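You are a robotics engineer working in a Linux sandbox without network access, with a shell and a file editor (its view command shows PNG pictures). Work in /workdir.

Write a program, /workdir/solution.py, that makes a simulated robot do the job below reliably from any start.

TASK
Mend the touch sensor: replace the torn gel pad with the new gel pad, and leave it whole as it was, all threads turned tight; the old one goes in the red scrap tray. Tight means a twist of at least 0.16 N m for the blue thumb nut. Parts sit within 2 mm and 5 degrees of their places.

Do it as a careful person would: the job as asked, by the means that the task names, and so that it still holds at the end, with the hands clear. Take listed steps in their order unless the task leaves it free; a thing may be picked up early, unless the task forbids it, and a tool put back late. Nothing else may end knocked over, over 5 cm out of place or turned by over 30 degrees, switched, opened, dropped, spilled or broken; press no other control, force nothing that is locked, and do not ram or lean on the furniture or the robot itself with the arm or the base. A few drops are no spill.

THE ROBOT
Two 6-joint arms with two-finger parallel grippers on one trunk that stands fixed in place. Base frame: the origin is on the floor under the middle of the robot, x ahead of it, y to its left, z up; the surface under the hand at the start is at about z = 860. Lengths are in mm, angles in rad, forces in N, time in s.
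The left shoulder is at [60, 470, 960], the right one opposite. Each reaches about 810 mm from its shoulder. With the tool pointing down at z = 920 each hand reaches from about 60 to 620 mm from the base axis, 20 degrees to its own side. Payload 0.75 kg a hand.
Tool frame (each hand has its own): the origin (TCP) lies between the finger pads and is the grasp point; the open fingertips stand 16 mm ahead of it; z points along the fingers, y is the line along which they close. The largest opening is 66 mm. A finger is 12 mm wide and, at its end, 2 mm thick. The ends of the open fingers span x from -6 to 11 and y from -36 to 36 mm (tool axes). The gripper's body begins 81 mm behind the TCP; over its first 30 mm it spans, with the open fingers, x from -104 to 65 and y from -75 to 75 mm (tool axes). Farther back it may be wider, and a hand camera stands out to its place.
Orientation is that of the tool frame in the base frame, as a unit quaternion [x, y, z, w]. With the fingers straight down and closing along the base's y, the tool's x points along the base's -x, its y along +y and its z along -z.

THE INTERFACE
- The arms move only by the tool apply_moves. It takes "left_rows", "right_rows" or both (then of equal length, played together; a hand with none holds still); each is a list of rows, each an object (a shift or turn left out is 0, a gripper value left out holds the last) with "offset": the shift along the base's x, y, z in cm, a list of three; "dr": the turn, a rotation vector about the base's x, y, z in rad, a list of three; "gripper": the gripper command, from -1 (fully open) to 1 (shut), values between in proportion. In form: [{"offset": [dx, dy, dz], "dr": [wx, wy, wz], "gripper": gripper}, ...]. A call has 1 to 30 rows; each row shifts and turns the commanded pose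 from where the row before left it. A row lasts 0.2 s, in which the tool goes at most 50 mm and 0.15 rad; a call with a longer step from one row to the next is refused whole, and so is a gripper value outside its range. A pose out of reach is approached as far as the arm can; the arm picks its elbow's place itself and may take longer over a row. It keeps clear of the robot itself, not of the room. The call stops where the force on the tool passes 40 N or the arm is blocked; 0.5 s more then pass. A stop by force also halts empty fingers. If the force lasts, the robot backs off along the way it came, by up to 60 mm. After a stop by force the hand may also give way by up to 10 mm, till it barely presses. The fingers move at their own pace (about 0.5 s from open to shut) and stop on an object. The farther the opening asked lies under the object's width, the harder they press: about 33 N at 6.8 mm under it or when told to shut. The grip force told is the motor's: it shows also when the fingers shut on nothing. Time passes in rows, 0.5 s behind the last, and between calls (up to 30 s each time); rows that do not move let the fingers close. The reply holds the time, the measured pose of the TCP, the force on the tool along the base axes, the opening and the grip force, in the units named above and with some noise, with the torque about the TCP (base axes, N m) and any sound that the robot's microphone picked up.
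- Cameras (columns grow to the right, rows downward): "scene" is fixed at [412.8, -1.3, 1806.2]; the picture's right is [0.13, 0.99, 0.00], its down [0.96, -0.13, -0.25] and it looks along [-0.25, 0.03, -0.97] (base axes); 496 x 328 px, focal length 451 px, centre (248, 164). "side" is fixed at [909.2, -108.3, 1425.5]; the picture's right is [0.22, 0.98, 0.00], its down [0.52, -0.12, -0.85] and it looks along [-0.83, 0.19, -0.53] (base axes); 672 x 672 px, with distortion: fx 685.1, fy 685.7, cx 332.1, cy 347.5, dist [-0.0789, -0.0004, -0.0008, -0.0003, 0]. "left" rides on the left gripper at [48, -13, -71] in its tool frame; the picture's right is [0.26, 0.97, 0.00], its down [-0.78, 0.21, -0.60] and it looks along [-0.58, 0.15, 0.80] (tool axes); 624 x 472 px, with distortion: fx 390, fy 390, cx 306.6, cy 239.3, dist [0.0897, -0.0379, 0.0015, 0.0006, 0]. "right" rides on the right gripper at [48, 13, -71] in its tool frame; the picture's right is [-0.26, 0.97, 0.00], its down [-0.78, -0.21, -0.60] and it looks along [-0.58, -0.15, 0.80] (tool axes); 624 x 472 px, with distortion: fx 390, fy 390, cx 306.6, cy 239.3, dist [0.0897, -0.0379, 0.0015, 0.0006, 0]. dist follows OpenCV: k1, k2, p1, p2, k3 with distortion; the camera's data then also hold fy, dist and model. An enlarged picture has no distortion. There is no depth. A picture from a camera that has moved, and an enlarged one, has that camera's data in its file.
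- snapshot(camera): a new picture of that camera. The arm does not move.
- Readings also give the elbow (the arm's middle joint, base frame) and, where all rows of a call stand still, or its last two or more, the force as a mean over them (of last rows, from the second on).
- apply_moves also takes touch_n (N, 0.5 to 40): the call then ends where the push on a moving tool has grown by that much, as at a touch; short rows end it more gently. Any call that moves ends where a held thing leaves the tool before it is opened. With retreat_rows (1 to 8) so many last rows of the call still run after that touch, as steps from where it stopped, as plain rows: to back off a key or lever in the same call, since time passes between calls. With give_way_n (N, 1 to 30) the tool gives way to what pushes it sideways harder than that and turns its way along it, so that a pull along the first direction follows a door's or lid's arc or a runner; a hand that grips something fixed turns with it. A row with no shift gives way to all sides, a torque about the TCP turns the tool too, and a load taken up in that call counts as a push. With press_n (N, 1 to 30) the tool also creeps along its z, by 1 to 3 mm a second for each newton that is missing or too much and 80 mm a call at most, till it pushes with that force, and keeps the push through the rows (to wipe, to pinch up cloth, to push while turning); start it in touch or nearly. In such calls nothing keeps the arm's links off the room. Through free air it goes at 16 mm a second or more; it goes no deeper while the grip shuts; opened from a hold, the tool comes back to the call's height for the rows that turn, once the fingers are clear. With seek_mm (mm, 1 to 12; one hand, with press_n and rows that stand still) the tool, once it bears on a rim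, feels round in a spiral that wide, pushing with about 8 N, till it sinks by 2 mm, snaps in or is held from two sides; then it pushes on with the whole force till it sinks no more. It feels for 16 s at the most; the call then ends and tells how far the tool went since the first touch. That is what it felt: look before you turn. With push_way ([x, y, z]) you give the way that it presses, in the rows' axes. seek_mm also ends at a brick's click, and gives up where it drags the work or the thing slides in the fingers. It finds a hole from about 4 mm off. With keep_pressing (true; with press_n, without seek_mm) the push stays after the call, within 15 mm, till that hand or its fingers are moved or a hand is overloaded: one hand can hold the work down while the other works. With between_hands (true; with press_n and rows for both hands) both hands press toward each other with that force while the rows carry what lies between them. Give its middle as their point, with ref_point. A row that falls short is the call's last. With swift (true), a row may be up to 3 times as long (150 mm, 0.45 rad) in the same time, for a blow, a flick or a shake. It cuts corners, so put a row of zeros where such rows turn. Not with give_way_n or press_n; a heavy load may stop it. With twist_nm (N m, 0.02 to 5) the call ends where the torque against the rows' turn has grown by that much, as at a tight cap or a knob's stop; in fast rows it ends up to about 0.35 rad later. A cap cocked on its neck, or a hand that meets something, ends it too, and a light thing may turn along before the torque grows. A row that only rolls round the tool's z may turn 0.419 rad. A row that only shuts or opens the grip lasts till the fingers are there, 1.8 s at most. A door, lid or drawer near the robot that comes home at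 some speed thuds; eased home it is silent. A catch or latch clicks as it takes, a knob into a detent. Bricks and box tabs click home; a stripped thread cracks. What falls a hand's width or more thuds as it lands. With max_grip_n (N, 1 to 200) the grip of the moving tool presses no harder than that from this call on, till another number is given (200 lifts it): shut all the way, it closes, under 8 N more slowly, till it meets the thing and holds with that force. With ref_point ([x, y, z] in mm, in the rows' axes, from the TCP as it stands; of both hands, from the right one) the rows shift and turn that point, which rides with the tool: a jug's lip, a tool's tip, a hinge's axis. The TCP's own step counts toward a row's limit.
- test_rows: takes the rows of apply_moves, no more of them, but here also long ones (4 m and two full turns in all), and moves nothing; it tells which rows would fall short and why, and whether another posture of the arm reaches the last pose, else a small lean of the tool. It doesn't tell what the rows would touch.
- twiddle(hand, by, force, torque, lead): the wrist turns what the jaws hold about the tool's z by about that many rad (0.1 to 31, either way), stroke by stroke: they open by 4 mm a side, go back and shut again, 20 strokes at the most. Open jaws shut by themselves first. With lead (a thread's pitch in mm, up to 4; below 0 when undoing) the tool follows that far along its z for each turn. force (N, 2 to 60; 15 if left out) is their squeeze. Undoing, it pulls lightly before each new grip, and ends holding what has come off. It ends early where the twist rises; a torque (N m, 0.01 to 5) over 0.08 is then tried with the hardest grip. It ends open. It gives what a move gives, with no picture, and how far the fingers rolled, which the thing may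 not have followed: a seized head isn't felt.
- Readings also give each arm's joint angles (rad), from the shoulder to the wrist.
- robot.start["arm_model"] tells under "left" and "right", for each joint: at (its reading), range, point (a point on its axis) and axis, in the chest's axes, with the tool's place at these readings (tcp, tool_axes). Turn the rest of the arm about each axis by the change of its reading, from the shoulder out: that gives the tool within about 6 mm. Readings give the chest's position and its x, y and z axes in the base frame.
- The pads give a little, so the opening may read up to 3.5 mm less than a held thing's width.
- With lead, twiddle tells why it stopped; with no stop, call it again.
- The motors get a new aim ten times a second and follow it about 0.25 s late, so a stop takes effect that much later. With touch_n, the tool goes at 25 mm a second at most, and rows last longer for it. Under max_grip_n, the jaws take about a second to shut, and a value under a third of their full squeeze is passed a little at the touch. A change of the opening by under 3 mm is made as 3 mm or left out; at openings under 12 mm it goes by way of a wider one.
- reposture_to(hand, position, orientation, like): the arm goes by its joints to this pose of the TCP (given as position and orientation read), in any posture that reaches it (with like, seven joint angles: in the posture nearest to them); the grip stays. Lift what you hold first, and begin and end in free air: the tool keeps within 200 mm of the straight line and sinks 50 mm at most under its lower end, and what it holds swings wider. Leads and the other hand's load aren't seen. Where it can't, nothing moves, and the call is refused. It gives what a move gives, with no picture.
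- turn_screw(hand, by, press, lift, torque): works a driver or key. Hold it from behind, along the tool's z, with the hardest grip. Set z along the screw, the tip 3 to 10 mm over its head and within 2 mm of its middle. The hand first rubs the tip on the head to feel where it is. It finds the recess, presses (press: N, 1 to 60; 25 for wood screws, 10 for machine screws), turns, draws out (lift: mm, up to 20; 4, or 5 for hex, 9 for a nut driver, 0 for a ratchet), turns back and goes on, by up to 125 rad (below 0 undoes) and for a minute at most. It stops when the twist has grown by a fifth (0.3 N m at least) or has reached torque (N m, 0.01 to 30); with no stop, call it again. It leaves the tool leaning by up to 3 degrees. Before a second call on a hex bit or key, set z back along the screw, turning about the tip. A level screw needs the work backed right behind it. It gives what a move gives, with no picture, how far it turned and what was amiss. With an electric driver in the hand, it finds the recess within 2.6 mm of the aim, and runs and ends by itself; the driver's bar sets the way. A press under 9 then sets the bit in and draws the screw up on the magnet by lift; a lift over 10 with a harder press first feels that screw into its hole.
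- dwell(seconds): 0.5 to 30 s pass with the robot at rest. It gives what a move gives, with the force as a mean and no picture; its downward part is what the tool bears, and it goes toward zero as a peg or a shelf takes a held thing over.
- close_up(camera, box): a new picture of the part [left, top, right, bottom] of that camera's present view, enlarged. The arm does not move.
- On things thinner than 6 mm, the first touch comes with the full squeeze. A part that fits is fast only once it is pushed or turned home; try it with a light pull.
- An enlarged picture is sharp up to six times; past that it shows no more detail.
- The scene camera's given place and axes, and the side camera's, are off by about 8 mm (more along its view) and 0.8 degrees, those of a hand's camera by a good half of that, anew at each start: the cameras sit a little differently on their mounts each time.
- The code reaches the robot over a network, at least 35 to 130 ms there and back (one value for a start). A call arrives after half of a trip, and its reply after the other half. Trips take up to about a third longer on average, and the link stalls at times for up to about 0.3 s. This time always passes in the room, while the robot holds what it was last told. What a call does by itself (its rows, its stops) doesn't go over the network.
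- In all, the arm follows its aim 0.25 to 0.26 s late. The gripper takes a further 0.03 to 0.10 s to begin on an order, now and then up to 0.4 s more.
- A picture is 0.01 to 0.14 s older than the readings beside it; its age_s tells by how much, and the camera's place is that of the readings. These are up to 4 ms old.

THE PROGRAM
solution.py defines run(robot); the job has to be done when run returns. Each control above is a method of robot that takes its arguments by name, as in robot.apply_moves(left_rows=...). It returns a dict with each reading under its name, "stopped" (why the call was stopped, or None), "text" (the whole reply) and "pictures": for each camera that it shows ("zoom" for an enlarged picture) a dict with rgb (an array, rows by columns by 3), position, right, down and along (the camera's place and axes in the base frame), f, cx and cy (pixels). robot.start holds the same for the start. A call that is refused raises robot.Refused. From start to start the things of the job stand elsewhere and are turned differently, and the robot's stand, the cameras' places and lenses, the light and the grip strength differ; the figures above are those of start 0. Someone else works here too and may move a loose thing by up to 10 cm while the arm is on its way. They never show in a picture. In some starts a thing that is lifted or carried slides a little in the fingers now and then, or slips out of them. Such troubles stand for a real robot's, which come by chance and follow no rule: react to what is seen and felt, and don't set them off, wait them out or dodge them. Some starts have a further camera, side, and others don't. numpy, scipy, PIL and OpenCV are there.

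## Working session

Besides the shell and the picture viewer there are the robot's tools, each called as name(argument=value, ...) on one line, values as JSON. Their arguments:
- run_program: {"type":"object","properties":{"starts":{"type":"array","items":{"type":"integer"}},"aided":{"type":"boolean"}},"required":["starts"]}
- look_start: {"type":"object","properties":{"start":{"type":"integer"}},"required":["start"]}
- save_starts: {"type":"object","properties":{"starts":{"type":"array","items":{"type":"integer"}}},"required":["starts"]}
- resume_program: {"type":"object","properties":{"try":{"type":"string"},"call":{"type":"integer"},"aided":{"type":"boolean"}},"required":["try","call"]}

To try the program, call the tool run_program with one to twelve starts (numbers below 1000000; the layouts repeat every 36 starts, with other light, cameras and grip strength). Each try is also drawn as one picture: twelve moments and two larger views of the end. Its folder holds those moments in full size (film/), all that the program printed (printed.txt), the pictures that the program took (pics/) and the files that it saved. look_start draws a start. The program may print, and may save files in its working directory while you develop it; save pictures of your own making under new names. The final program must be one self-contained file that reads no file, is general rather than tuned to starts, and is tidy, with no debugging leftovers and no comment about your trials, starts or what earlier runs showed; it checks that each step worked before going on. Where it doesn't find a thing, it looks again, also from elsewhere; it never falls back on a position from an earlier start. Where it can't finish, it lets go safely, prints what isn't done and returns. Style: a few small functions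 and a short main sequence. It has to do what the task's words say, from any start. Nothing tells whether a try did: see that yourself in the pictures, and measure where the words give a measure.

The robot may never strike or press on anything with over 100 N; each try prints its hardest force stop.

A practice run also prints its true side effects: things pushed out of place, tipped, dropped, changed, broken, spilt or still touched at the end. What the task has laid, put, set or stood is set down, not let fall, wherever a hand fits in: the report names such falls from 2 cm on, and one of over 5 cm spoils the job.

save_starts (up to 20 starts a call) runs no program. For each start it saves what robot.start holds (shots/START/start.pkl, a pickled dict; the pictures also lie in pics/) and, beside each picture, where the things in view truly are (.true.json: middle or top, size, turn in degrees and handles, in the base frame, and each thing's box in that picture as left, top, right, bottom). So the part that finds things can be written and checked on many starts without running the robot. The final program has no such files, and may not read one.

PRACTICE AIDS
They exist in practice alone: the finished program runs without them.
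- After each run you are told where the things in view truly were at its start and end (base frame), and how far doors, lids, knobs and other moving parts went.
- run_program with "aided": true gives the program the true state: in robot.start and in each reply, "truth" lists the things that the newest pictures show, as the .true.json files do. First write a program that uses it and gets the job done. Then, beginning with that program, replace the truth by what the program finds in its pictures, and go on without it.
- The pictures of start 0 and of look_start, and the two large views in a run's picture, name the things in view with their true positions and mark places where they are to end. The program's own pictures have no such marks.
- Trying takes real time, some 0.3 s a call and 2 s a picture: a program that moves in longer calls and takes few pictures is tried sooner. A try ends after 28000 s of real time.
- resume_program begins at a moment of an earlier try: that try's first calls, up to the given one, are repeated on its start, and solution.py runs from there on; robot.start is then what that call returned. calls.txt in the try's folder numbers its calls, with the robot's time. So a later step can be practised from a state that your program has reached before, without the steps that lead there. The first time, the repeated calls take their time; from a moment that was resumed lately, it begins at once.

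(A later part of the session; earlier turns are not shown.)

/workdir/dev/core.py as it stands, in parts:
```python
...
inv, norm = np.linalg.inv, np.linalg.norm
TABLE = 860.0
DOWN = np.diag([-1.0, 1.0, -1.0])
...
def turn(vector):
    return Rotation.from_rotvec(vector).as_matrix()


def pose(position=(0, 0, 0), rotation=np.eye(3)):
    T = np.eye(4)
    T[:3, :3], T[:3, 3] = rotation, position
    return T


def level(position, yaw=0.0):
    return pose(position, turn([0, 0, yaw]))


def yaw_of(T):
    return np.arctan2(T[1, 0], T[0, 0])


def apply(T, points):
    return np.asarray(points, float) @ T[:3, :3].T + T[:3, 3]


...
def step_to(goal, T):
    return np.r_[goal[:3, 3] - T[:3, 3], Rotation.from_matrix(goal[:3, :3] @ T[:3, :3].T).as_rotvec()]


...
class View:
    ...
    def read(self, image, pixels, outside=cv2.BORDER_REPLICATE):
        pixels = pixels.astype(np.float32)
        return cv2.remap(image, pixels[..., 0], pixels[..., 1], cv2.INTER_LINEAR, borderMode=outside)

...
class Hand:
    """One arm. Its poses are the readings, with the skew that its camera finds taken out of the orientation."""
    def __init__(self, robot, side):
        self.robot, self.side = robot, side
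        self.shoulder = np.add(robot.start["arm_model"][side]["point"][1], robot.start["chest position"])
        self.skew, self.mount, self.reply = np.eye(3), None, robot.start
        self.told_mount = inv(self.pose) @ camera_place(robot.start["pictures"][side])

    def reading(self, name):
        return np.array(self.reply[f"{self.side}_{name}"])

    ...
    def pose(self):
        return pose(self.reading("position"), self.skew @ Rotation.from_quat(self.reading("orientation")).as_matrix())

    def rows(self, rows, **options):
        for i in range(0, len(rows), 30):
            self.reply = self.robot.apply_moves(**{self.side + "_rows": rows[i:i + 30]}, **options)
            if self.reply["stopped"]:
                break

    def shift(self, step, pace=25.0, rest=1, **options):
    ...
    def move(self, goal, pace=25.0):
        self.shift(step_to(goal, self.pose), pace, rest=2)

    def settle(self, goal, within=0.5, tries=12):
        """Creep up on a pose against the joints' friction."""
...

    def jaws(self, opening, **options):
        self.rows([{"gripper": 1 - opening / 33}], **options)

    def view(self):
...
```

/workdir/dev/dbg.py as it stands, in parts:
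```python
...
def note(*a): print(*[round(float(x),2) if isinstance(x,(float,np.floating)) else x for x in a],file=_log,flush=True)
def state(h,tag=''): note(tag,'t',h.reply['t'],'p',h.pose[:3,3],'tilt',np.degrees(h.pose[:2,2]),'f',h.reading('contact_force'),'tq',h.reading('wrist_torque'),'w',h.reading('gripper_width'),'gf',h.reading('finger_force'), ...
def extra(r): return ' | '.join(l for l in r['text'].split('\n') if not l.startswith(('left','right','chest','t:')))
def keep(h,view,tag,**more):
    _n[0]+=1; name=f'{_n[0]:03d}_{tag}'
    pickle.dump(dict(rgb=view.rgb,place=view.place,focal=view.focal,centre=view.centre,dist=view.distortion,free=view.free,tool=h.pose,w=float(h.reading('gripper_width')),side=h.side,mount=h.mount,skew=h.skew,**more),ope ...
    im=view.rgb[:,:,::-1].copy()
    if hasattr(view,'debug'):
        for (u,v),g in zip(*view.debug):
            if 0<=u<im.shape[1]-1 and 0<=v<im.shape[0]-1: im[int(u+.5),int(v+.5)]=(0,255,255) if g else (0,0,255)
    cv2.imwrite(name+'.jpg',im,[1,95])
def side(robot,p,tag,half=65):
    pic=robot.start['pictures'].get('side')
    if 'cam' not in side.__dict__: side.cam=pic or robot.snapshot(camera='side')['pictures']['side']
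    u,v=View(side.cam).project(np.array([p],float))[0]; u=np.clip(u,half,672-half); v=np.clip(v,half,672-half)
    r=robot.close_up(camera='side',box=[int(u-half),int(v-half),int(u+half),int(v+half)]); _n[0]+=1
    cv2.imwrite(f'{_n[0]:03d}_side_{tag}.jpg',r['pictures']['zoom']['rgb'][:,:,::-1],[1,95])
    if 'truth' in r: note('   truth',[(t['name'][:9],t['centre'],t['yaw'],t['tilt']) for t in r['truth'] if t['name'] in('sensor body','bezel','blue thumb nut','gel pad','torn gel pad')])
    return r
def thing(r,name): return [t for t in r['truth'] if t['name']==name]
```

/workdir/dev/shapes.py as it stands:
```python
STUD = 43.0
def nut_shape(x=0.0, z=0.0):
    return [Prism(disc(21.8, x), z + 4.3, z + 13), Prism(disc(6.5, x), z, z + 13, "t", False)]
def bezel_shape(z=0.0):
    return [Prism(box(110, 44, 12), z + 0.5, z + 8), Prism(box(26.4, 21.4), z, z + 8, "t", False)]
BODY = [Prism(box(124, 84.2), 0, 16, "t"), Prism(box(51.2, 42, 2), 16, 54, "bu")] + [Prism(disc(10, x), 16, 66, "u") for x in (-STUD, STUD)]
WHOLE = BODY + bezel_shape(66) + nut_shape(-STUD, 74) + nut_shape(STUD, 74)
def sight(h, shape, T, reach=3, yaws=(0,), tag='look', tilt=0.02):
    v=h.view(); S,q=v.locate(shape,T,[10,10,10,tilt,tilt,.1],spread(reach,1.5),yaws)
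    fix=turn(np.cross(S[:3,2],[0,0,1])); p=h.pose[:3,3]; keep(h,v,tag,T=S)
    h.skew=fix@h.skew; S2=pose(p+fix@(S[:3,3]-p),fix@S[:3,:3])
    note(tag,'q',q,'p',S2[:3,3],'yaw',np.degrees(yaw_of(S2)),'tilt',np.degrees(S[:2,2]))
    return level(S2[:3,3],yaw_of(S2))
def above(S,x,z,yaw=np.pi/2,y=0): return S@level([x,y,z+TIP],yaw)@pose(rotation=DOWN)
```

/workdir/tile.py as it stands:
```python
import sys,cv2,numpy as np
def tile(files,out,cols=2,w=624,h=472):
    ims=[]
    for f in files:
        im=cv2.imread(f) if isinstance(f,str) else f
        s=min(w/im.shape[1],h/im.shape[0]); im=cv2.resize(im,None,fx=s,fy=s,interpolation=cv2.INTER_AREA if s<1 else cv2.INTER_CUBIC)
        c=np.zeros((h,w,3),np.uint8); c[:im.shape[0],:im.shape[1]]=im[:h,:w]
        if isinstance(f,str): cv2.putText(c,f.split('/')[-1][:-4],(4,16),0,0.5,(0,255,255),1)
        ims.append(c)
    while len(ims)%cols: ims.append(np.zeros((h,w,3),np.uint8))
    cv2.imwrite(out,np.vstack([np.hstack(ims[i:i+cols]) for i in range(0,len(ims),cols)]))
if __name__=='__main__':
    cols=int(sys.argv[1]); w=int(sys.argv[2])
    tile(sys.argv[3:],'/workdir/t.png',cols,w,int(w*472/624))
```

```bash
cd /workdir; python3 - <<'E'
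import json,glob,collections
sz=collections.defaultdict(set)
for f in glob.glob('shots/*/pics/*.true.json'):
    for t in json.load(open(f))['things']:
        sz[t['name']].add(tuple(t.get('size',())))
for k,v in sz.items(): print(k,len(v),list(v)[:4])
print(json.load(open(glob.glob('shots/0/pics/*scene*.true.json')[0])))
E
python3 tile.py 2 760 start0/pics/000_scene.png start0/pics/000_side.png
```

```text
sensor body 1 [(125.0, 85.0, 81.0)]
gel pad 1 [(36.0, 30.0, 27.0)]
bezel 1 [(110.0, 44.0, 8.0)]
blue thumb nut 1 [(22.0, 22.0, 13.0)]
torn gel pad 1 [(36.0, 30.0, 27.0)]
red scrap tray 1 [(104.0, 79.0)]
scrap tray 1 [(110.0, 85.0, 26.0)]
rubber stamp 1 [(62.0, 32.0, 78.0)]
ink pad 1 [(100.0, 70.0, 12.0)]
kitchen scale tare button 1 [()]
stapler arm 1 [()]
kitchen scale 1 [(170.0, 220.0, 18.0)]
pen pot 1 [(80.0, 80.0, 98.0)]
stapler 1 [(150.0, 38.0, 32.0)]
notepad 1 [(148.0, 210.0, 8.0)]
spray trigger 1 [()]
spray head 1 [(88.0, 35.0, 235.0)]
spray bottle 1 [(76.0, 74.0, 198.0)]
mug 1 [(116.0, 78.0, 95.0)]
{'time_s': 0.0, 'things': [{'name': 'sensor body', 'centre': [323.0, 59.0, 900.0], 'size': [125.0, 85.0, 81.0], 'yaw': -112.0, 'tilt': 0, 'foot_top_z': [860.0, 941.0], 'box': [240, 208, 308, 263]}, {'name': 'gel pad', 'centre': [405.0, 241.0, 873.0], 'size': [36.0, 30.0, 27.0], 'yaw': -85.0, 'tilt': 0, 'foot_top_z': [860.0, 887.0], 'box': [356, 254, 379, 273]}, {'name': 'bezel', 'centre': [323.0, 59.0, 930.0], 'size': [110.0, 44.0, 8.0], 'yaw': -112.0, 'tilt': 0, 'foot_top_z': [926.0, 934.0], 'box': [247, 216, 304, 249]}, {'name': 'blue thumb nut', 'centre': [338.0, 99.0, 940.0], 'size': [22.0, 22.0, 13.0], 'yaw': -112.0, 'tilt': 0, 'foot_top_z': [934.0, 947.0], 'box': [292, 231, 303, 243]}, {'name': 'blue thumb nut', 'centre': [307.0, 19.0, 940.0], 'size': [22.0,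 22.0, 13.0], 'yaw': -112.0, 'tilt': 0, 'foot_top_z': [934.0, 947.0], 'box': [249, 220, 260, 232]}, {'name': 'torn gel pad', 'centre': [323.0, 59.0, 923.0], 'size': [36.0, 30.0, 27.0], 'yaw': -112.0, 'tilt': 0, 'foot_top_z': [910.0, 937.0], 'box': [268, 225, 283, 239]}, {'name': 'red scrap tray', 'top': [298.0, -195.0, 864.0], 'size': [104.0, 79.0], 'yaw': -63.0}, {'name': 'scrap tray', 'centre': [298.0, -195.0, 873.0], 'size': [110.0, 85.0, 26.0], 'yaw': -63.0, 'tilt': 0, 'foot_top_z': [860.0, 886.0], 'box': [118, 212, 184, 270]}, {'name': 'ink pad', 'centre': [540.0, 240.0, 866.0], 'size': [100.0, 70.0, 12.0], 'yaw': -94.0, 'tilt': 0, 'foot_top_z': [860.0, 872.0], 'box': [353, 313, 405, 328]}, {'name': 'kitchen scale tare button', 'centre': [507.0, -142.0, 879.0], 'handles': [[507.0, -142.0, 881.0]], 'moves': 'slides', 'axis': [0.0, 0.0, -1.0], 'now': -0.0, 'shut_open': [0.0, 2.0]}, {'name': 'rubber stamp', 'centre': [540.0, 100.0, 899.0], 'size': [62.0, 32.0, 78.0], 'yaw': -82.0, 'tilt': 0, 'foot_top_z': [860.0, 938.0], 'handles': [[540.0, 100.0, 921.0]]}, {'name': 'stapler arm', 'centre': [551.0, 430.0, 901.0], 'handles': [[511.0, 440.0, 916.0]], 'moves': 'turns', 'axis': [-0.26, -0.97, 0.0], 'pivot': [607.0, 415.0, 884.0], 'now': -0.0, 'shut_open': [0.0, 9.0], 'box': [475, 290, 496, 328]}, {'name': 'stapler', 'centre': [550.0, 430.0, 876.0], 'size': [150.0, 38.0, 32.0], 'yaw': -15.0, 'tilt': 0, 'foot_top_z': [860.0, 892.0], 'box': [464, 286, 482, 328]}, {'name': 'kitchen scale', 'centre': [595.0, -90.0, 869.0], 'size': [170.0, 220.0, 18.0], 'yaw': -92.0, 'tilt': 0, 'foot_top_z': [860.0, 878.0], 'box': [202, 323, 255, 328]}, {'name': 'mug', 'centre': [700.0, 280.0, 907.0], 'size': [116.0, 78.0, 95.0], 'yaw': 110.0, 'tilt': 0, 'foot_top_z': [860.0, 955.0], 'handles':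 [[682.0, 330.0, 915.0]]}, {'name': 'pen pot', 'centre': [695.0, 110.0, 909.0], 'size': [80.0, 80.0, 98.0], 'yaw': -90.0, 'tilt': 0, 'foot_top_z': [860.0, 958.0]}]}
```

View /workdir/t.png

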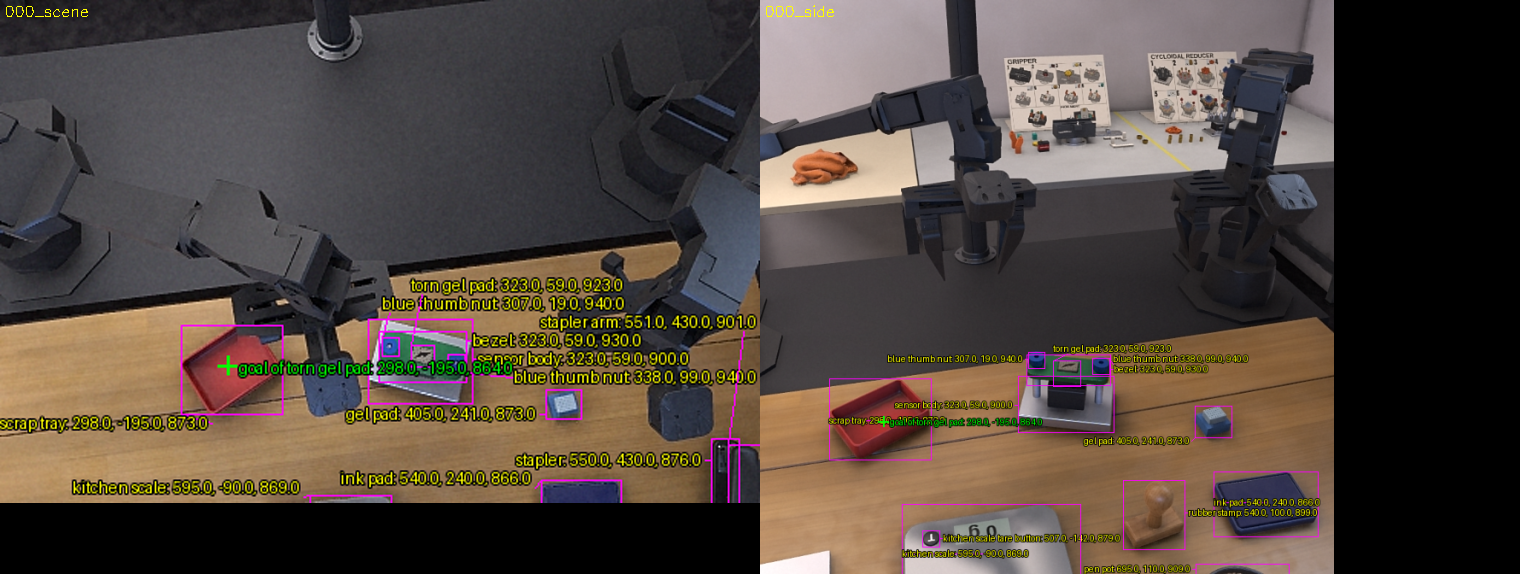

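```bash
cd /workdir; python3 - <<'E'
s=open('dev/core.py').read()
s=s.replace('''        self.skew, self.mount, self.reply = np.eye(3), None, robot.start
''','''        self.skew, self.mount, self.reply = np.eye(3), None, robot.start
        self.aim = DOWN
''')
s=s.replace('''        for i in range(0, len(rows), 30):
            self.reply''','''        for i in range(0, len(rows), 30):
            for row in rows[i:i + 30]:
                self.aim = turn(row.get("dr", [0, 0, 0])) @ self.aim
            self.reply''')
s=s.replace('''    def jaws(self''','''    def roll(self, angle, pace=0.4, rise=0.0, **options):
        count = int(abs(angle) / pace) + 1
        self.rows([{"dr": list(self.aim[:, 2] * angle / count), "offset": [0, 0, rise / count / 10]}] * count, **options)

    def jaws(self''')
open('dev/core.py','w').write(s)
s=open('dev/dbg.py').read()
s=s.replace("im[int(u+.5),int(v+.5)]","im[int(v+.5),int(u+.5)]")
s=s.replace("def state(h,tag=''): note(tag,'t',h.reply['t'],'p',h.pose[:3,3],'tilt',np.degrees(h.pose[:2,2]),","def state(h,tag=''): note(tag,'t',h.reply['t'],'p',h.pose[:3,3],'tilt',np.degrees(h.pose[:2,2]),'lag',np.degrees(step_to(pose(rotation=h.aim),pose(rotation=h.skew.T@h.pose[:3,:3]))[3:]),")
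open('dev/dbg.py','w').write(s)
E
cat > dev/e7.py <<'E'
def q6(h): return float(h.reading('joint angles')[6])
def run(robot):
    L=Hand(robot,'left'); R=Hand(robot,'right'); R.move(pose([300,-400,1100],DOWN))
    b=thing(robot.start,'sensor body')[0]; S=level(b['centre'][:2]+[TABLE],np.radians(b['yaw']))
    L.move(above(S,0,150)); S=sight(L,WHOLE,S,24,np.radians([-6,-3,0,3,6]),tilt=.1)
    shape=list(WHOLE)
    for x,park in((-STUD,(300,200)),(STUD,(345,200))):
        L.jaws(66); L.move(above(S,0,130)); S=sight(L,shape,S)
        L.move(above(S,x,110)); note(L.settle(above(S,x,105))); S=sight(L,shape,S,tilt=.003); state(L)
        L.jaws(34)
        L.move(above(S,x,90),8); note(L.settle(above(S,x,90))); state(L)
        L.move(above(S,x,78),4); note(L.settle(above(S,x,78))); state(L); keep(L,L.view(),'around')
        q0=q6(L); L.roll(2.7-q0); state(L,'wound')
        for k in range(8):
            L.jaws(0,max_grip_n=200 if k==0 else 12); state(L,'shut')
            if k==0:
                for j in range(5): L.roll(-0.1,0.1); state(L,'slow')
            L.roll(-2.7-q6(L)); state(L,'turned')
            L.jaws(34); L.roll(2.7-q6(L)); state(L,'back'); side(robot,apply(S,[x,0,80]),'tw',40)
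        L.roll(q0-q6(L)); note(L.settle(above(S,x,84))); keep(L,L.view(),'loose'); state(L)
        L.jaws(0,max_grip_n=200); state(L,'grip'); L.shift([0,0,35],4); state(L,'lifted'); keep(L,L.view(),'nut_held'); side(robot,apply(S,[x,0,95]),'up',40)
        P=level([*park,S[2,3]],yaw_of(S))
        L.move(above(P,0,110)); L.move(above(P,0,25)); L.settle(above(P,0,20),2); state(L,'over'); keep(L,L.view(),'over_table')
        for j in range(8):
            L.shift([0,0,-4],4,rest=0); state(L,'down')
        L.jaws(40); state(L,'released'); L.shift([0,0,40]); keep(L,L.view(),'nut_table'); L.shift([0,0,80]); side(robot,apply(P,[0,0,5]),'parked',40)
        shape=BODY+bezel_shape(66)+(nut_shape(STUD,74) if x<0 else [])
    L.jaws(66); L.move(above(S,0,130)); S=sight(L,shape,S)
    L.move(above(S,0,100,0)); note(L.settle(above(S,0,95,0))); S=sight(L,shape,S,tilt=.003); L.jaws(56)
    L.move(above(S,0,68,0),6); note(L.settle(above(S,0,67,0))); state(L); keep(L,L.view(),'bezel_around')
    L.jaws(0); state(L,'grip'); keep(L,L.view(),'bezel_grip'); L.shift([0,0,40],3); state(L,'lifted'); keep(L,L.view(),'bezel_held'); side(robot,apply(S,[0,0,80]),'up',65)
    P=level([310,300,S[2,3]],yaw_of(S))
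    L.move(above(P,0,110,0)); L.move(above(P,0,25,0)); L.settle(above(P,0,16,0),2); state(L,'over'); keep(L,L.view(),'over_table')
    for j in range(8):
        L.shift([0,0,-4],4,rest=0); state(L,'down')
    L.jaws(60); state(L,'released'); L.shift([0,0,60]); keep(L,L.view(),'bezel_table'); L.shift([0,0,70]); side(robot,apply(P,[0,0,5]),'parked',65)
    L.jaws(66)
    for yaw,y in((np.pi/2,0),(np.pi/2,20),(0,0),(np.pi,0)):
        L.move(above(S,0,115,yaw,y)); keep(L,L.view(),'open_sensor',T=S)
    side(robot,apply(S,[0,0,60]),'open',55)
E
cat dev/core.py dev/dbg.py dev/shapes.py dev/e7.py > solution.py
```

```text
(no output)
```

run_program(starts=[0], aided=true)

```text
start 0: the program ran to its end; ended at 307 s after 333 calls; force stops 16, the hardest at 50 N; side effects: none; picture: runs/010_start0/film.png
truly, at the start (base frame, mm): sensor body middle [323.0, 59.0, 900.0], turned -112.0 degrees; gel pad middle [405.0, 241.0, 873.0], turned -85.0 degrees; bezel middle [323.0, 59.0, 930.0], turned -112.0 degrees; blue thumb nut middle [338.0, 99.0, 940.0], turned -112.0 degrees; blue thumb nut middle [307.0, 19.0, 940.0], turned -112.0 degrees; torn gel pad middle [323.0, 59.0, 923.0], turned -112.0 degrees; red scrap tray top [298.0, -195.0, 864.0], turned -63.0 degrees; scrap tray middle [298.0, -195.0, 873.0], turned -63.0 degrees; ink pad middle [540.0, 240.0, 866.0], turned -94.0 degrees; kitchen scale tare button middle [507.0, -142.0, 879.0], slid to -0.0 (shut 0.0, open 2.0); rubber stamp middle [540.0, 100.0, 899.0], turned -82.0 degrees; stapler arm middle [551.0, 430.0, 901.0], turned to -0.0 degrees (shut 0.0, open 9.0); stapler middle [550.0, 430.0, 876.0], turned -15.0 degrees; kitchen scale middle [595.0, -90.0, 869.0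], turned -92.0 degrees; mug middle [700.0, 280.0, 907.0], turned 110.0 degrees; pen pot middle [695.0, 110.0, 909.0], turned -90.0 degrees
truly, at the end (base frame, mm): sensor body middle [300.0, 228.0, 900.0], turned -99.0 degrees; gel pad middle [405.0, 241.0, 873.0], turned -85.0 degrees; bezel middle [299.0, 229.0, 930.0], turned -99.0 degrees; blue thumb nut middle [306.0, 271.0, 941.0], turned 43.0 degrees; blue thumb nut middle [293.0, 186.0, 940.0], turned -99.0 degrees; torn gel pad middle [300.0, 229.0, 923.0], turned -99.0 degrees; red scrap tray top [298.0, -195.0, 864.0], turned -63.0 degrees; rubber stamp middle [540.0, 100.0, 899.0], turned -82.0 degrees; scrap tray middle [298.0, -195.0, 873.0], turned -63.0 degrees; kitchen scale tare button middle [507.0, -142.0, 879.0], slid to -0.0 (shut 0.0, open 2.0); ink pad middle [540.0, 240.0, 866.0], turned -94.0 degrees; spray trigger middle [493.0, -662.0, 1060.0], turned to -0.0 degrees (shut 0.0, open 17.0); kitchen scale middle [595.0, -90.0, 869.0], turned -92.0 degrees; spray bottle middle [493.0, -700.0, 959.0], turned -90.0 degrees; notepad middle [600.0, -320.0, 864.0], turned -87.0 degrees; pen pot middle [695.0, 110.0, 909.0], turned -90.0 degrees
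truly, parts that move: kitchen scale tare button slides from 0 (shut) to 2 (open) mm: -0 at the start, -0 to -0 on the way, -0 at the end; stapler arm turns from 0 (shut) to 9 (open) degrees: -0 at the start, -0 to -0 on the way, -0 at the end; spray trigger turns from 0 (shut) to 17 (open) degrees: -0 at the start, -0 to -0 on the way, -0 at the end
```

```bash
cd /workdir; d=$(ls -d runs/* | tail -1); echo $d; cut -c1-250 $d/log.txt | head -75
```

```text
runs/010_start0
left mount [-2.36 -0.99  3.65] 1.0
look q 0.9 p [326.72  56.93 856.37] yaw -113.75 tilt [-2.8  -2.99]
look q 0.94 p [326.75  57.46 857.36] yaw -113.87 tilt [ 0.04 -0.02]
4
look q 0.85 p [324.18  59.28 858.13] yaw -114.53 tilt [-0.05 -0.02]
 t 13.2 p [343.7  96.6 980.1] tilt [-0.14  0.15] lag [-1.75 -1.54  0.31] f [ 0.6  1.2 -1.9] tq [-0.08 -0.04  0.  ] w 66.0 gf 0.0 q6 0.54 
8
 t 21.9 p [341.6  98.6 964.4] tilt [ 0.23 -0.28] lag [-1.49 -1.04 -0.07] f [-0.3  0.3 -1.2] tq [-0.07 -0.09 -0.03] w 34.0 gf 0.0 q6 0.54 
12
 t 33.0 p [342.5  98.9 950.4] tilt [-0.27  0.05] lag [-0.37 -0.58 -0.02] f [-1.6  2.7 -1.5] tq [-0.09 -0.07 -0.04] w 34.0 gf 0.1 q6 0.53 
wound t 34.8 p [343.6  98.7 950.4] tilt [-0.51  0.6 ] lag [-0.9  -0.8  -0.46] f [-2.8  4.5 -1.6] tq [-0.16 -0.07 -0.03] w 34.0 gf 0.0 q6 -1.63 
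shut t 35.8 p [343.5  99.  950.4] tilt [-0.7  0.9] lag [-1.2  -1.01 -0.25] f [-3.7  5.7 -0.4] tq [-0.11 -0.04  0.03] w 20.5 gf 32.7 q6 -1.63 
slow t 36.7 p [343.9  99.6 950.3] tilt [-0.66  1.06] lag [-1.39 -1.    0.32] f [-1.9  6.   0.7] tq [-0.26 -0.09 -0.04] w 20.0 gf 32.8 q6 -1.54 
slow t 37.7 p [344.   99.8 950.3] tilt [-0.59  1.12] lag [-1.49 -0.97  0.94] f [-4.5  6.7  2.2] tq [-0.17 -0.2  -0.17] w 20.0 gf 32.2 q6 -1.46 
slow t 38.6 p [343.9 100.  950.3] tilt [-0.61  1.07] lag [-1.43 -0.98  0.96] f [-3.5  6.9  4.1] tq [-0.17 -0.15 -0.18] w 20.0 gf 32.6 q6 -1.36 
slow t 39.6 p [343.8 100.1 950.2] tilt [-0.76  1.07] lag [-1.43 -1.14  0.88] f [-1.9  4.2  6.3] tq [-0.13 -0.06 -0.11] w 19.8 gf 33.4 q6 -1.25 
slow t 40.5 p [343.8 100.4 950.2] tilt [-0.67  1.09] lag [-1.43 -1.03  0.61] f [-0.8  2.   7. ] tq [ 0.15  0.15 -0.08] w 19.8 gf 33.7 q6 -1.15 
turned t 41.9 p [341.7  99.  950.1] tilt [-0.84  0.93] lag [-1.28 -1.2   0.63] f [-1.1  1.8  9. ] tq [ 0.17  0.24 -0.02] w 19.8 gf 33.2 q6 0.4 
back t 44.6 p [343.2  98.2 951. ] tilt [-0.53  0.82] lag [-1.11 -0.82 -0.54] f [-3.   4.  -0.9] tq [-0.05  0.   -0.01] w 33.8 gf 0.1 q6 -1.86 
   truth [('sensor bo', [323.0, 59.0, 900.0], -112.0, 0), ('gel pad', [405.0, 241.0, 873.0], -85.0, 0), ('bezel', [323.0, 59.0, 930.0], -111.0, 0), ('blue thum', [339.0, 99.0, 940.0], -5.0, 0), ('blue thum', [307.0, 19.0, 940.0], -112.0, 0), ('torn g
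shut t 46.5 p [343.   98.  950.9] tilt [-0.51  0.81] lag [-1.12 -0.83 -0.09] f [-2.   3.5  0.3] tq [0.04 0.02 0.  ] w 20.5 gf 9.7 q6 -1.87 
turned t 48.1 p [343.2  98.  950.9] tilt [-0.47  0.77] lag [-1.1  -0.82  0.36] f [-1.7  2.   1.7] tq [ 0.05  0.1  -0.03] w 20.5 gf 9.9 q6 -1.05 
back t 50.9 p [343.   97.1 950.6] tilt [-0.23  0.82] lag [  4.06   5.22 -98.1 ] f [-1.4  1.6 -0.2] tq [-0.14 -0.07  0.03] w 34.5 gf 0.0 q6 -3.06 
   truth [('sensor bo', [323.0, 59.0, 900.0], -112.0, 0), ('gel pad', [405.0, 241.0, 873.0], -85.0, 0), ('bezel', [323.0, 59.0, 930.0], -111.0, 0), ('blue thum', [339.0, 99.0, 941.0], 42.0, 0), ('blue thum', [307.0, 19.0, 940.0], -112.0, 0), ('torn g
shut t 52.8 p [344.   97.3 950.3] tilt [-0.13  0.77] lag [  4.18   5.25 -97.99] f [-1.2  2.3  0.3] tq [-0.14 -0.02 -0.02] w 21.8 gf 9.2 q6 -3.06 
turned t 53.6 p [344.   97.3 950.3] tilt [0.18 0.87] lag [   5.62    6.77 -118.43] f [ 2.5 -1.7  1.6] tq [0.04 0.16 0.05] w 21.8 gf 10.0 q6 -3.06 
back t 55.3 p [341.9  95.6 950.2] tilt [0.2  0.86] lag [  3.81   5.   -88.22] f [ 0.3 -2.1  1.6] tq [0.06 0.09 0.01] w 33.8 gf 0.0 q6 -3.06 
   truth [('sensor bo', [323.0, 59.0, 900.0], -112.0, 0), ('gel pad', [405.0, 241.0, 873.0], -85.0, 0), ('bezel', [323.0, 59.0, 930.0], -111.0, 0), ('blue thum', [339.0, 99.0, 941.0], 42.0, 0), ('blue thum', [307.0, 19.0, 940.0], -112.0, 0), ('torn g
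shut t 57.1 p [343.8  97.4 950.2] tilt [0.44 1.13] lag [  3.8    5.42 -88.6 ] f [ 2.6 -1.4  2.1] tq [0.12 0.1  0.01] w 21.8 gf 9.9 q6 -3.06 
turned t 57.9 p [343.8  97.4 950.2] tilt [0.44 1.13] lag [   5.12    6.64 -109.15] f [ 2.7 -0.8  1.9] tq [0.12 0.09 0.03] w 21.8 gf 9.8 q6 -3.06 
back t 59.4 p [340.5  95.  949.9] tilt [0.46 1.11] lag [  3.21   4.84 -78.62] f [ 1.  -1.5  1.6] tq [0.08 0.08 0.  ] w 33.8 gf 0.1 q6 -3.06 
   truth [('sensor bo', [323.0, 59.0, 900.0], -112.0, 0), ('gel pad', [405.0, 241.0, 873.0], -85.0, 0), ('bezel', [323.0, 59.0, 930.0], -111.0, 0), ('blue thum', [339.0, 99.0, 941.0], 42.0, 0), ('blue thum', [307.0, 19.0, 940.0], -112.0, 0), ('torn g
shut t 61.2 p [343.6  97.3 950. ] tilt [0.45 1.12] lag [  3.22   4.85 -79.03] f [ 2.  -0.5  3.3] tq [0.05 0.03 0.  ] w 21.8 gf 10.2 q6 -3.06 
turned t 62.0 p [343.6  97.4 950. ] tilt [0.45 1.12] lag [  4.52   6.08 -99.64] f [ 1.1 -0.5  2.6] tq [0.07 0.05 0.02] w 21.8 gf 9.3 q6 -3.06 
back t 63.7 p [339.9  95.4 949.7] tilt [0.56 1.32] lag [  2.52   4.5  -69.41] f [-2.2  2.5 -0.8] tq [-0.1  -0.08  0.02] w 33.8 gf 0.0 q6 -3.06 
   truth [('sensor bo', [323.0, 59.0, 900.0], -112.0, 0), ('gel pad', [405.0, 241.0, 873.0], -85.0, 0), ('bezel', [323.0, 59.0, 930.0], -111.0, 0), ('blue thum', [339.0, 99.0, 941.0], 42.0, 0), ('blue thum', [307.0, 19.0, 940.0], -112.0, 0), ('torn g
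shut t 65.5 p [343.2  97.5 949.6] tilt [0.86 1.43] lag [  2.62   4.84 -69.55] f [3.1 0.4 3. ] tq [ 0.04  0.02 -0.01] w 22.0 gf 9.9 q6 -3.06 
turned t 66.3 p [343.2  97.5 949.6] tilt [0.86 1.43] lag [  4.     6.08 -90.15] f [ 2.4 -1.2  3. ] tq [0.07 0.04 0.  ] w 21.8 gf 9.7 q6 -3.06 
back t 68.0 p [341.3  95.9 949.8] tilt [0.87 1.42] lag [  2.01   4.27 -60.1 ] f [ 1.7 -0.3  2.4] tq [0.05 0.   0.04] w 33.8 gf 0.0 q6 -3.06 
   truth [('sensor bo', [323.0, 59.0, 900.0], -112.0, 0), ('gel pad', [405.0, 241.0, 873.0], -85.0, 0), ('bezel', [322.0, 58.0, 930.0], -111.0, 0), ('blue thum', [339.0, 99.0, 941.0], 41.0, 0), ('blue thum', [307.0, 19.0, 940.0], -112.0, 0), ('torn g
shut t 70.0 p [343.3  97.4 949.9] tilt [1.38 1.69] lag [  2.04   4.87 -60.17] f [ 3.5 -0.1  3.5] tq [0.07 0.05 0.05] w 22.0 gf 10.0 q6 -3.06 
turned t 70.8 p [343.3  97.5 949.8] tilt [1.39 1.68] lag [  3.5    6.11 -80.44] f [ 3.6 -2.2  4.5] tq [0.09 0.09 0.01] w 22.0 gf 9.7 q6 -3.06 
back t 72.5 p [341.8  96.1 949.9] tilt [1.49 1.63] lag [  1.46   4.35 -50.37] f [ 3.8 -2.3  3.2] tq [0.09 0.07 0.01] w 33.5 gf 0.1 q6 -3.06 
   truth [('sensor bo', [323.0, 59.0, 900.0], -112.0, 0), ('gel pad', [405.0, 241.0, 873.0], -85.0, 0), ('bezel', [322.0, 58.0, 930.0], -111.0, 0), ('blue thum', [339.0, 99.0, 941.0], 40.0, 0), ('blue thum', [307.0, 19.0, 940.0], -112.0, 0), ('torn g
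shut t 74.3 p [343.4  97.3 950. ] tilt [1.64 1.68] lag [  1.48   4.51 -50.36] f [ 4.7 -0.4  4.1] tq [0.05 0.12 0.07] w 21.8 gf 9.8 q6 -3.06 
turned t 75.1 p [343.4  97.3 950. ] tilt [1.64 1.68] lag [  2.98   5.76 -70.9 ] f [ 3.7 -2.3  4.4] tq [0.06 0.11 0.01] w 21.8 gf 10.1 q6 -3.06 
back t 77.0 p [341.   95.  950.2] tilt [1.87 1.57] lag [  0.97   4.08 -40.52] f [ 3.6 -3.1  4.3] tq [0.04 0.1  0.02] w 33.5 gf 0.0 q6 -3.06 
   truth [('sensor bo', [323.0, 59.0, 900.0], -112.0, 0), ('gel pad', [405.0, 241.0, 873.0], -85.0, 0), ('bezel', [322.0, 58.0, 930.0], -111.0, 0), ('blue thum', [339.0, 99.0, 941.0], 40.0, 0), ('blue thum', [307.0, 19.0, 940.0], -112.0, 0), ('torn g
12
 t 87.0 p [339.1  93.7 951. ] tilt [3.77 2.11] lag [  8.8    9.15 -78.05] f [ 7.5 -4.6  7.1] tq [0.   0.15 0.03] w 33.5 gf 0.2 q6 -3.06 
grip t 88.0 p [342.4  96.8 951.2] tilt [4.18 2.43] lag [  8.83   9.71 -78.09] f [ 7.9 -2.6  7.5] tq [0.03 0.27 0.03] w 21.5 gf 32.7 q6 -3.06 
lifted t 90.7 p [323.4  90.9 967.4] tilt [2.64 4.21] lag [  6.14   9.49 -76.75] f [ -3.1   3.2 -14.6] tq [ 0.08 -0.35  0.  ] w 21.2 gf 32.9 q6 -3.06 
   truth [('sensor bo', [312.0, 58.0, 909.0], -101.0, 9), ('gel pad', [405.0, 241.0, 873.0], -85.0, 0), ('bezel', [311.0, 54.0, 938.0], -102.0, 9), ('blue thum', [319.0, 94.0, 956.0], 37.0, 9), ('blue thum', [302.0, 10.0, 942.0], -101.0, 9), ('torn g
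over t 101.4 p [322.9  93.6 965.2] tilt [4.33 4.6 ] lag [-17.65 -17.81 170.43] f [ 7.2 -3.9 -2.4] tq [-0.06  0.2   0.09] w 21.2 gf 33.3 q6 -3.05 
down t 102.4 p [323.   94.5 964.8] tilt [4.44 4.53] lag [-17.8  -17.71 170.52] f [ 7.4 -2.3 -1.4] tq [-0.07  0.25  0.04] w 21.2 gf 33.0 q6 -3.05 
down t 103.4 p [323.2  96.1 962.9] tilt [4.59 4.59] lag [-18.03 -17.77 170.39] f [ 8.1 -0.9  1. ] tq [-0.13  0.37  0.05] w 21.5 gf 33.3 q6 -3.05 
down t 104.4 p [324.   96.9 961.5] tilt [4.84 4.58] lag [-18.41 -17.73 170.34] f [4.7 2.2 3.5] tq [0.   0.37 0.06] w 21.5 gf 32.9 q6 -3.05 
down t 105.3 p [326.2  97.6 959. ] tilt [4.99 4.39] lag [-18.6  -17.4  170.24] f [6.5 2.8 1.9] tq [-0.02  0.43  0.01] w 21.5 gf 32.7 q6 -3.05 
down t 106.3 p [327.5  99.8 955.5] tilt [5.13 4.45] lag [-18.79 -17.45 169.95] f [6.  4.  2.4] tq [-0.04  0.35  0.01] w 21.8 gf 33.3 q6 -3.05 
down t 107.2 p [328.8 100.7 953.9] tilt [5.16 4.3 ] lag [-18.82 -17.2  169.81] f [5.5 5.7 3.3] tq [-0.03  0.35  0.03] w 21.8 gf 33.1 q6 -3.05 
down t 108.2 p [329.8 101.1 952.5] tilt [5.36 4.21] lag [-19.1  -17.02 169.68] f [3.7 6.2 8.9] tq [0.11 0.28 0.1 ] w 21.8 gf 32.7 q6 -3.05 
down t 109.2 p [329.8 101.1 952.5] tilt [5.51 3.99] lag [-19.31 -16.69 169.78] f [ 3.   7.7 12.4] tq [0.19 0.28 0.06] w 21.8 gf 33.1 q6 -3.05 
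released t 110.1 p [325.8  95.3 952.6] tilt [5.9  3.11] lag [-19.86 -15.43 170.56] f [3.1 3.6 8.2] tq [ 0.09  0.13 -0.01] w 39.0 gf 0.0 q6 -3.05 
   truth [('sensor bo', [314.0, 63.0, 900.0], -103.0, 0), ('gel pad', [405.0, 241.0, 873.0], -85.0, 0), ('bezel', [313.0, 62.0, 930.0], -103.0, 0), ('blue thum', [324.0, 105.0, 941.0], 34.0, 0), ('blue thum', [304.0, 21.0, 940.0], -103.0, 0), ('torn 
look q 0.24 p [323.32  57.61 858.12] yaw -115.11 tilt [0.09 0.21]
12
look q 0.19 p [323.35  56.9  858.39] yaw -114.75 tilt [0.01 0.02]
 t 124.2 p [297.   79.6 995.2] tilt [6.8  3.88] lag [-10.89  -5.91  89.03] f [ 2.2 -4.9  0.5] tq [0.1  0.08 0.03] w 65.8 gf 0.1 q6 -3.06 
12
 t 135.1 p [287.7  74.5 990.6] tilt [8.32 3.77] lag [-26.93 -16.95 175.61] f [ 1.  -3.5  0.5] tq [-0.01  0.01  0.  ] w 33.8 gf 0.1 q6 -3.06 
12
 t 145.0 p [277.1  70.  985. ] tilt [10.19  3.65] lag [ 13.6   12.31 -66.98] f [ 2.  -5.8  1.1] tq [0.11 0.06 0.02] w 33.8 gf 0.0 q6 -3.06 
wound t 145.8 p [275.4  69.3 984.8] tilt [10.2   3.62] lag [  8.12   9.06 -37.42] f [ 2.1 -6.1  1.5] tq [0.11 0.08 0.05] w 33.8 gf 0.1 q6 -3.06 
shut t 146.9 p [275.3  69.4 984.8] tilt [10.35  3.65] lag [  8.14   9.22 -37.4 ] f [ 0.5 -2.9 -0.8] tq [-0.07  0.01  0.  ] w 0.0 gf 26.2 q6 -3.06 
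slow t 147.9 p [275.4  69.9 985.4] tilt [10.78  3.97] lag [  7.93   9.72 -37.13] f [ 1.5 -1.2 -1.5] tq [-0.14 -0.01 -0.05] w 0.0 gf 25.3 q6 -2.96 
```

```bash
cd /workdir; python3 - <<'E'
s=open('dev/core.py').read()
s=s.replace('''    def roll(self, angle, pace=0.4, rise=0.0, **options):
        count = int(abs(angle) / pace) + 1
        self.rows([{"dr": list(self.aim[:, 2] * angle / count), "offset": [0, 0, rise / count / 10]}] * count, **options)
''','''    def roll(self, angle, pace=0.4, rise=0.0, **options):
        """Turn the wrist alone; above 0 is anticlockwise as seen from above."""
        count = int(abs(angle) / pace) + 1
        self.rows([{"dr": list(-self.aim[:, 2] * angle / count), "offset": [0, 0, rise / count / 10]}] * count, **options)

    def glide(self, goal, within=1.0, stride=5.0, tries=12):
        """Come down on a pose, mending the sideways miss on the way."""
        for k in range(tries):
            miss = step_to(goal, self.pose)[:3]
            if norm(miss[:2]) < within and miss[2] > -1:
                break
            self.shift(np.r_[0.7 * miss[:2], np.clip(miss[2], -stride, 0)], 8, rest=0)
            note('      glide', miss)
        return k
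''')
open('dev/core.py','w').write(s)
s=open('dev/e7.py').read()
s=s.replace("L.roll(2.7-q0)","L.roll(-2.7-q0)").replace("L.roll(-0.1,0.1)","L.roll(0.1,0.1)").replace("L.roll(-2.7-q6(L)); state(L,'turned')","L.roll(2.7-q6(L)); state(L,'turned')").replace("L.jaws(34); L.roll(2.7-q6(L)); state(L,'back'); side(robot,apply(S,[x,0,80]),'tw',40)","L.jaws(32); L.roll(-2.7-q6(L) if k<7 else q0-q6(L)); state(L,'back')\n            if k>5: side(robot,apply(S,[x,0,80]),'tw',40)")
s=s.replace("""        L.move(above(S,x,110)); note(L.settle(above(S,x,105))); S=sight""","""        L.move(above(S,x,112)); L.glide(above(S,x,105),2); S=sight""")
s=s.replace("""        L.move(above(S,x,90),8); note(L.settle(above(S,x,90))); state(L)
        L.move(above(S,x,78),4); note(L.settle(above(S,x,78))); state(L);""","""        L.glide(above(S,x,79),0.6); state(L);""")
s=s.replace("L.roll(q0-q6(L)); note(L.settle(above(S,x,84)));","note(L.settle(above(S,x,84),1));")
s=s.replace("L.settle(above(P,0,20),2)","L.glide(above(P,0,16),2)").replace("L.settle(above(P,0,16,0),2)","L.glide(above(P,0,14,0),2)")
s=s.replace("for j in range(8):\n","for j in range(6):\n")
s=s.replace("note(L.settle(above(S,0,95,0)));","L.glide(above(S,0,95,0),2);").replace("L.move(above(S,0,68,0),6); note(L.settle(above(S,0,67,0)));","L.glide(above(S,0,67,0),1,7);")
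open('dev/e7.py','w').write(s)
E
cat dev/core.py dev/dbg.py dev/shapes.py dev/e7.py > solution.py
```

```text
(no output)
```

run_program(starts=[0], aided=true)

```text
start 0: the program ran to its end; ended at 299 s after 222 calls; force stops 5, the hardest at 48 N; side effects: none; picture: runs/011_start0/film.png
truly, at the start (base frame, mm): sensor body middle [323.0, 59.0, 900.0], turned -112.0 degrees; gel pad middle [405.0, 241.0, 873.0], turned -85.0 degrees; bezel middle [323.0, 59.0, 930.0], turned -112.0 degrees; blue thumb nut middle [338.0, 99.0, 940.0], turned -112.0 degrees; blue thumb nut middle [307.0, 19.0, 940.0], turned -112.0 degrees; torn gel pad middle [323.0, 59.0, 923.0], turned -112.0 degrees; red scrap tray top [298.0, -195.0, 864.0], turned -63.0 degrees; scrap tray middle [298.0, -195.0, 873.0], turned -63.0 degrees; ink pad middle [540.0, 240.0, 866.0], turned -94.0 degrees; kitchen scale tare button middle [507.0, -142.0, 879.0], slid to -0.0 (shut 0.0, open 2.0); rubber stamp middle [540.0, 100.0, 899.0], turned -82.0 degrees; stapler arm middle [551.0, 430.0, 901.0], turned to -0.0 degrees (shut 0.0, open 9.0); stapler middle [550.0, 430.0, 876.0], turned -15.0 degrees; kitchen scale middle [595.0, -90.0, 869.0], turned -92.0 degrees; mug middle [700.0, 280.0, 907.0], turned 110.0 degrees; pen pot middle [695.0, 110.0, 909.0], turned -90.0 degrees
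truly, at the end (base frame, mm): sensor body middle [313.0, 289.0, 900.0], turned -119.0 degrees; gel pad middle [405.0, 241.0, 873.0], turned -85.0 degrees; bezel middle [308.0, 290.0, 937.0], turned -113.0 degrees; blue thumb nut middle [277.0, 229.0, 870.0], turned -29.0 degrees; blue thumb nut middle [292.0, 251.0, 946.0], turned -135.0 degrees; torn gel pad middle [311.0, 290.0, 927.0], turned -115.0 degrees; red scrap tray top [298.0, -195.0, 864.0], turned -63.0 degrees; rubber stamp middle [540.0, 100.0, 899.0], turned -82.0 degrees; scrap tray middle [298.0, -195.0, 873.0], turned -63.0 degrees; kitchen scale tare button middle [507.0, -142.0, 879.0], slid to -0.0 (shut 0.0, open 2.0); ink pad middle [540.0, 240.0, 866.0], turned -94.0 degrees; spray trigger middle [493.0, -662.0, 1060.0], turned to -0.0 degrees (shut 0.0, open 17.0); kitchen scale middle [595.0, -90.0, 869.0], turned -92.0 degrees; spray bottle middle [493.0, -700.0, 959.0], turned -90.0 degrees; notepad middle [600.0, -320.0, 864.0], turned -87.0 degrees; pen pot middle [695.0, 110.0, 909.0], turned -90.0 degrees
truly, parts that move: kitchen scale tare button slides from 0 (shut) to 2 (open) mm: -0 at the start, -0 to -0 on the way, -0 at the end; stapler arm turns from 0 (shut) to 9 (open) degrees: -0 at the start, -0 to -0 on the way, -0 at the end; spray trigger turns from 0 (shut) to 17 (open) degrees: -0 at the start, -0 to -0 on the way, -0 at the end
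```

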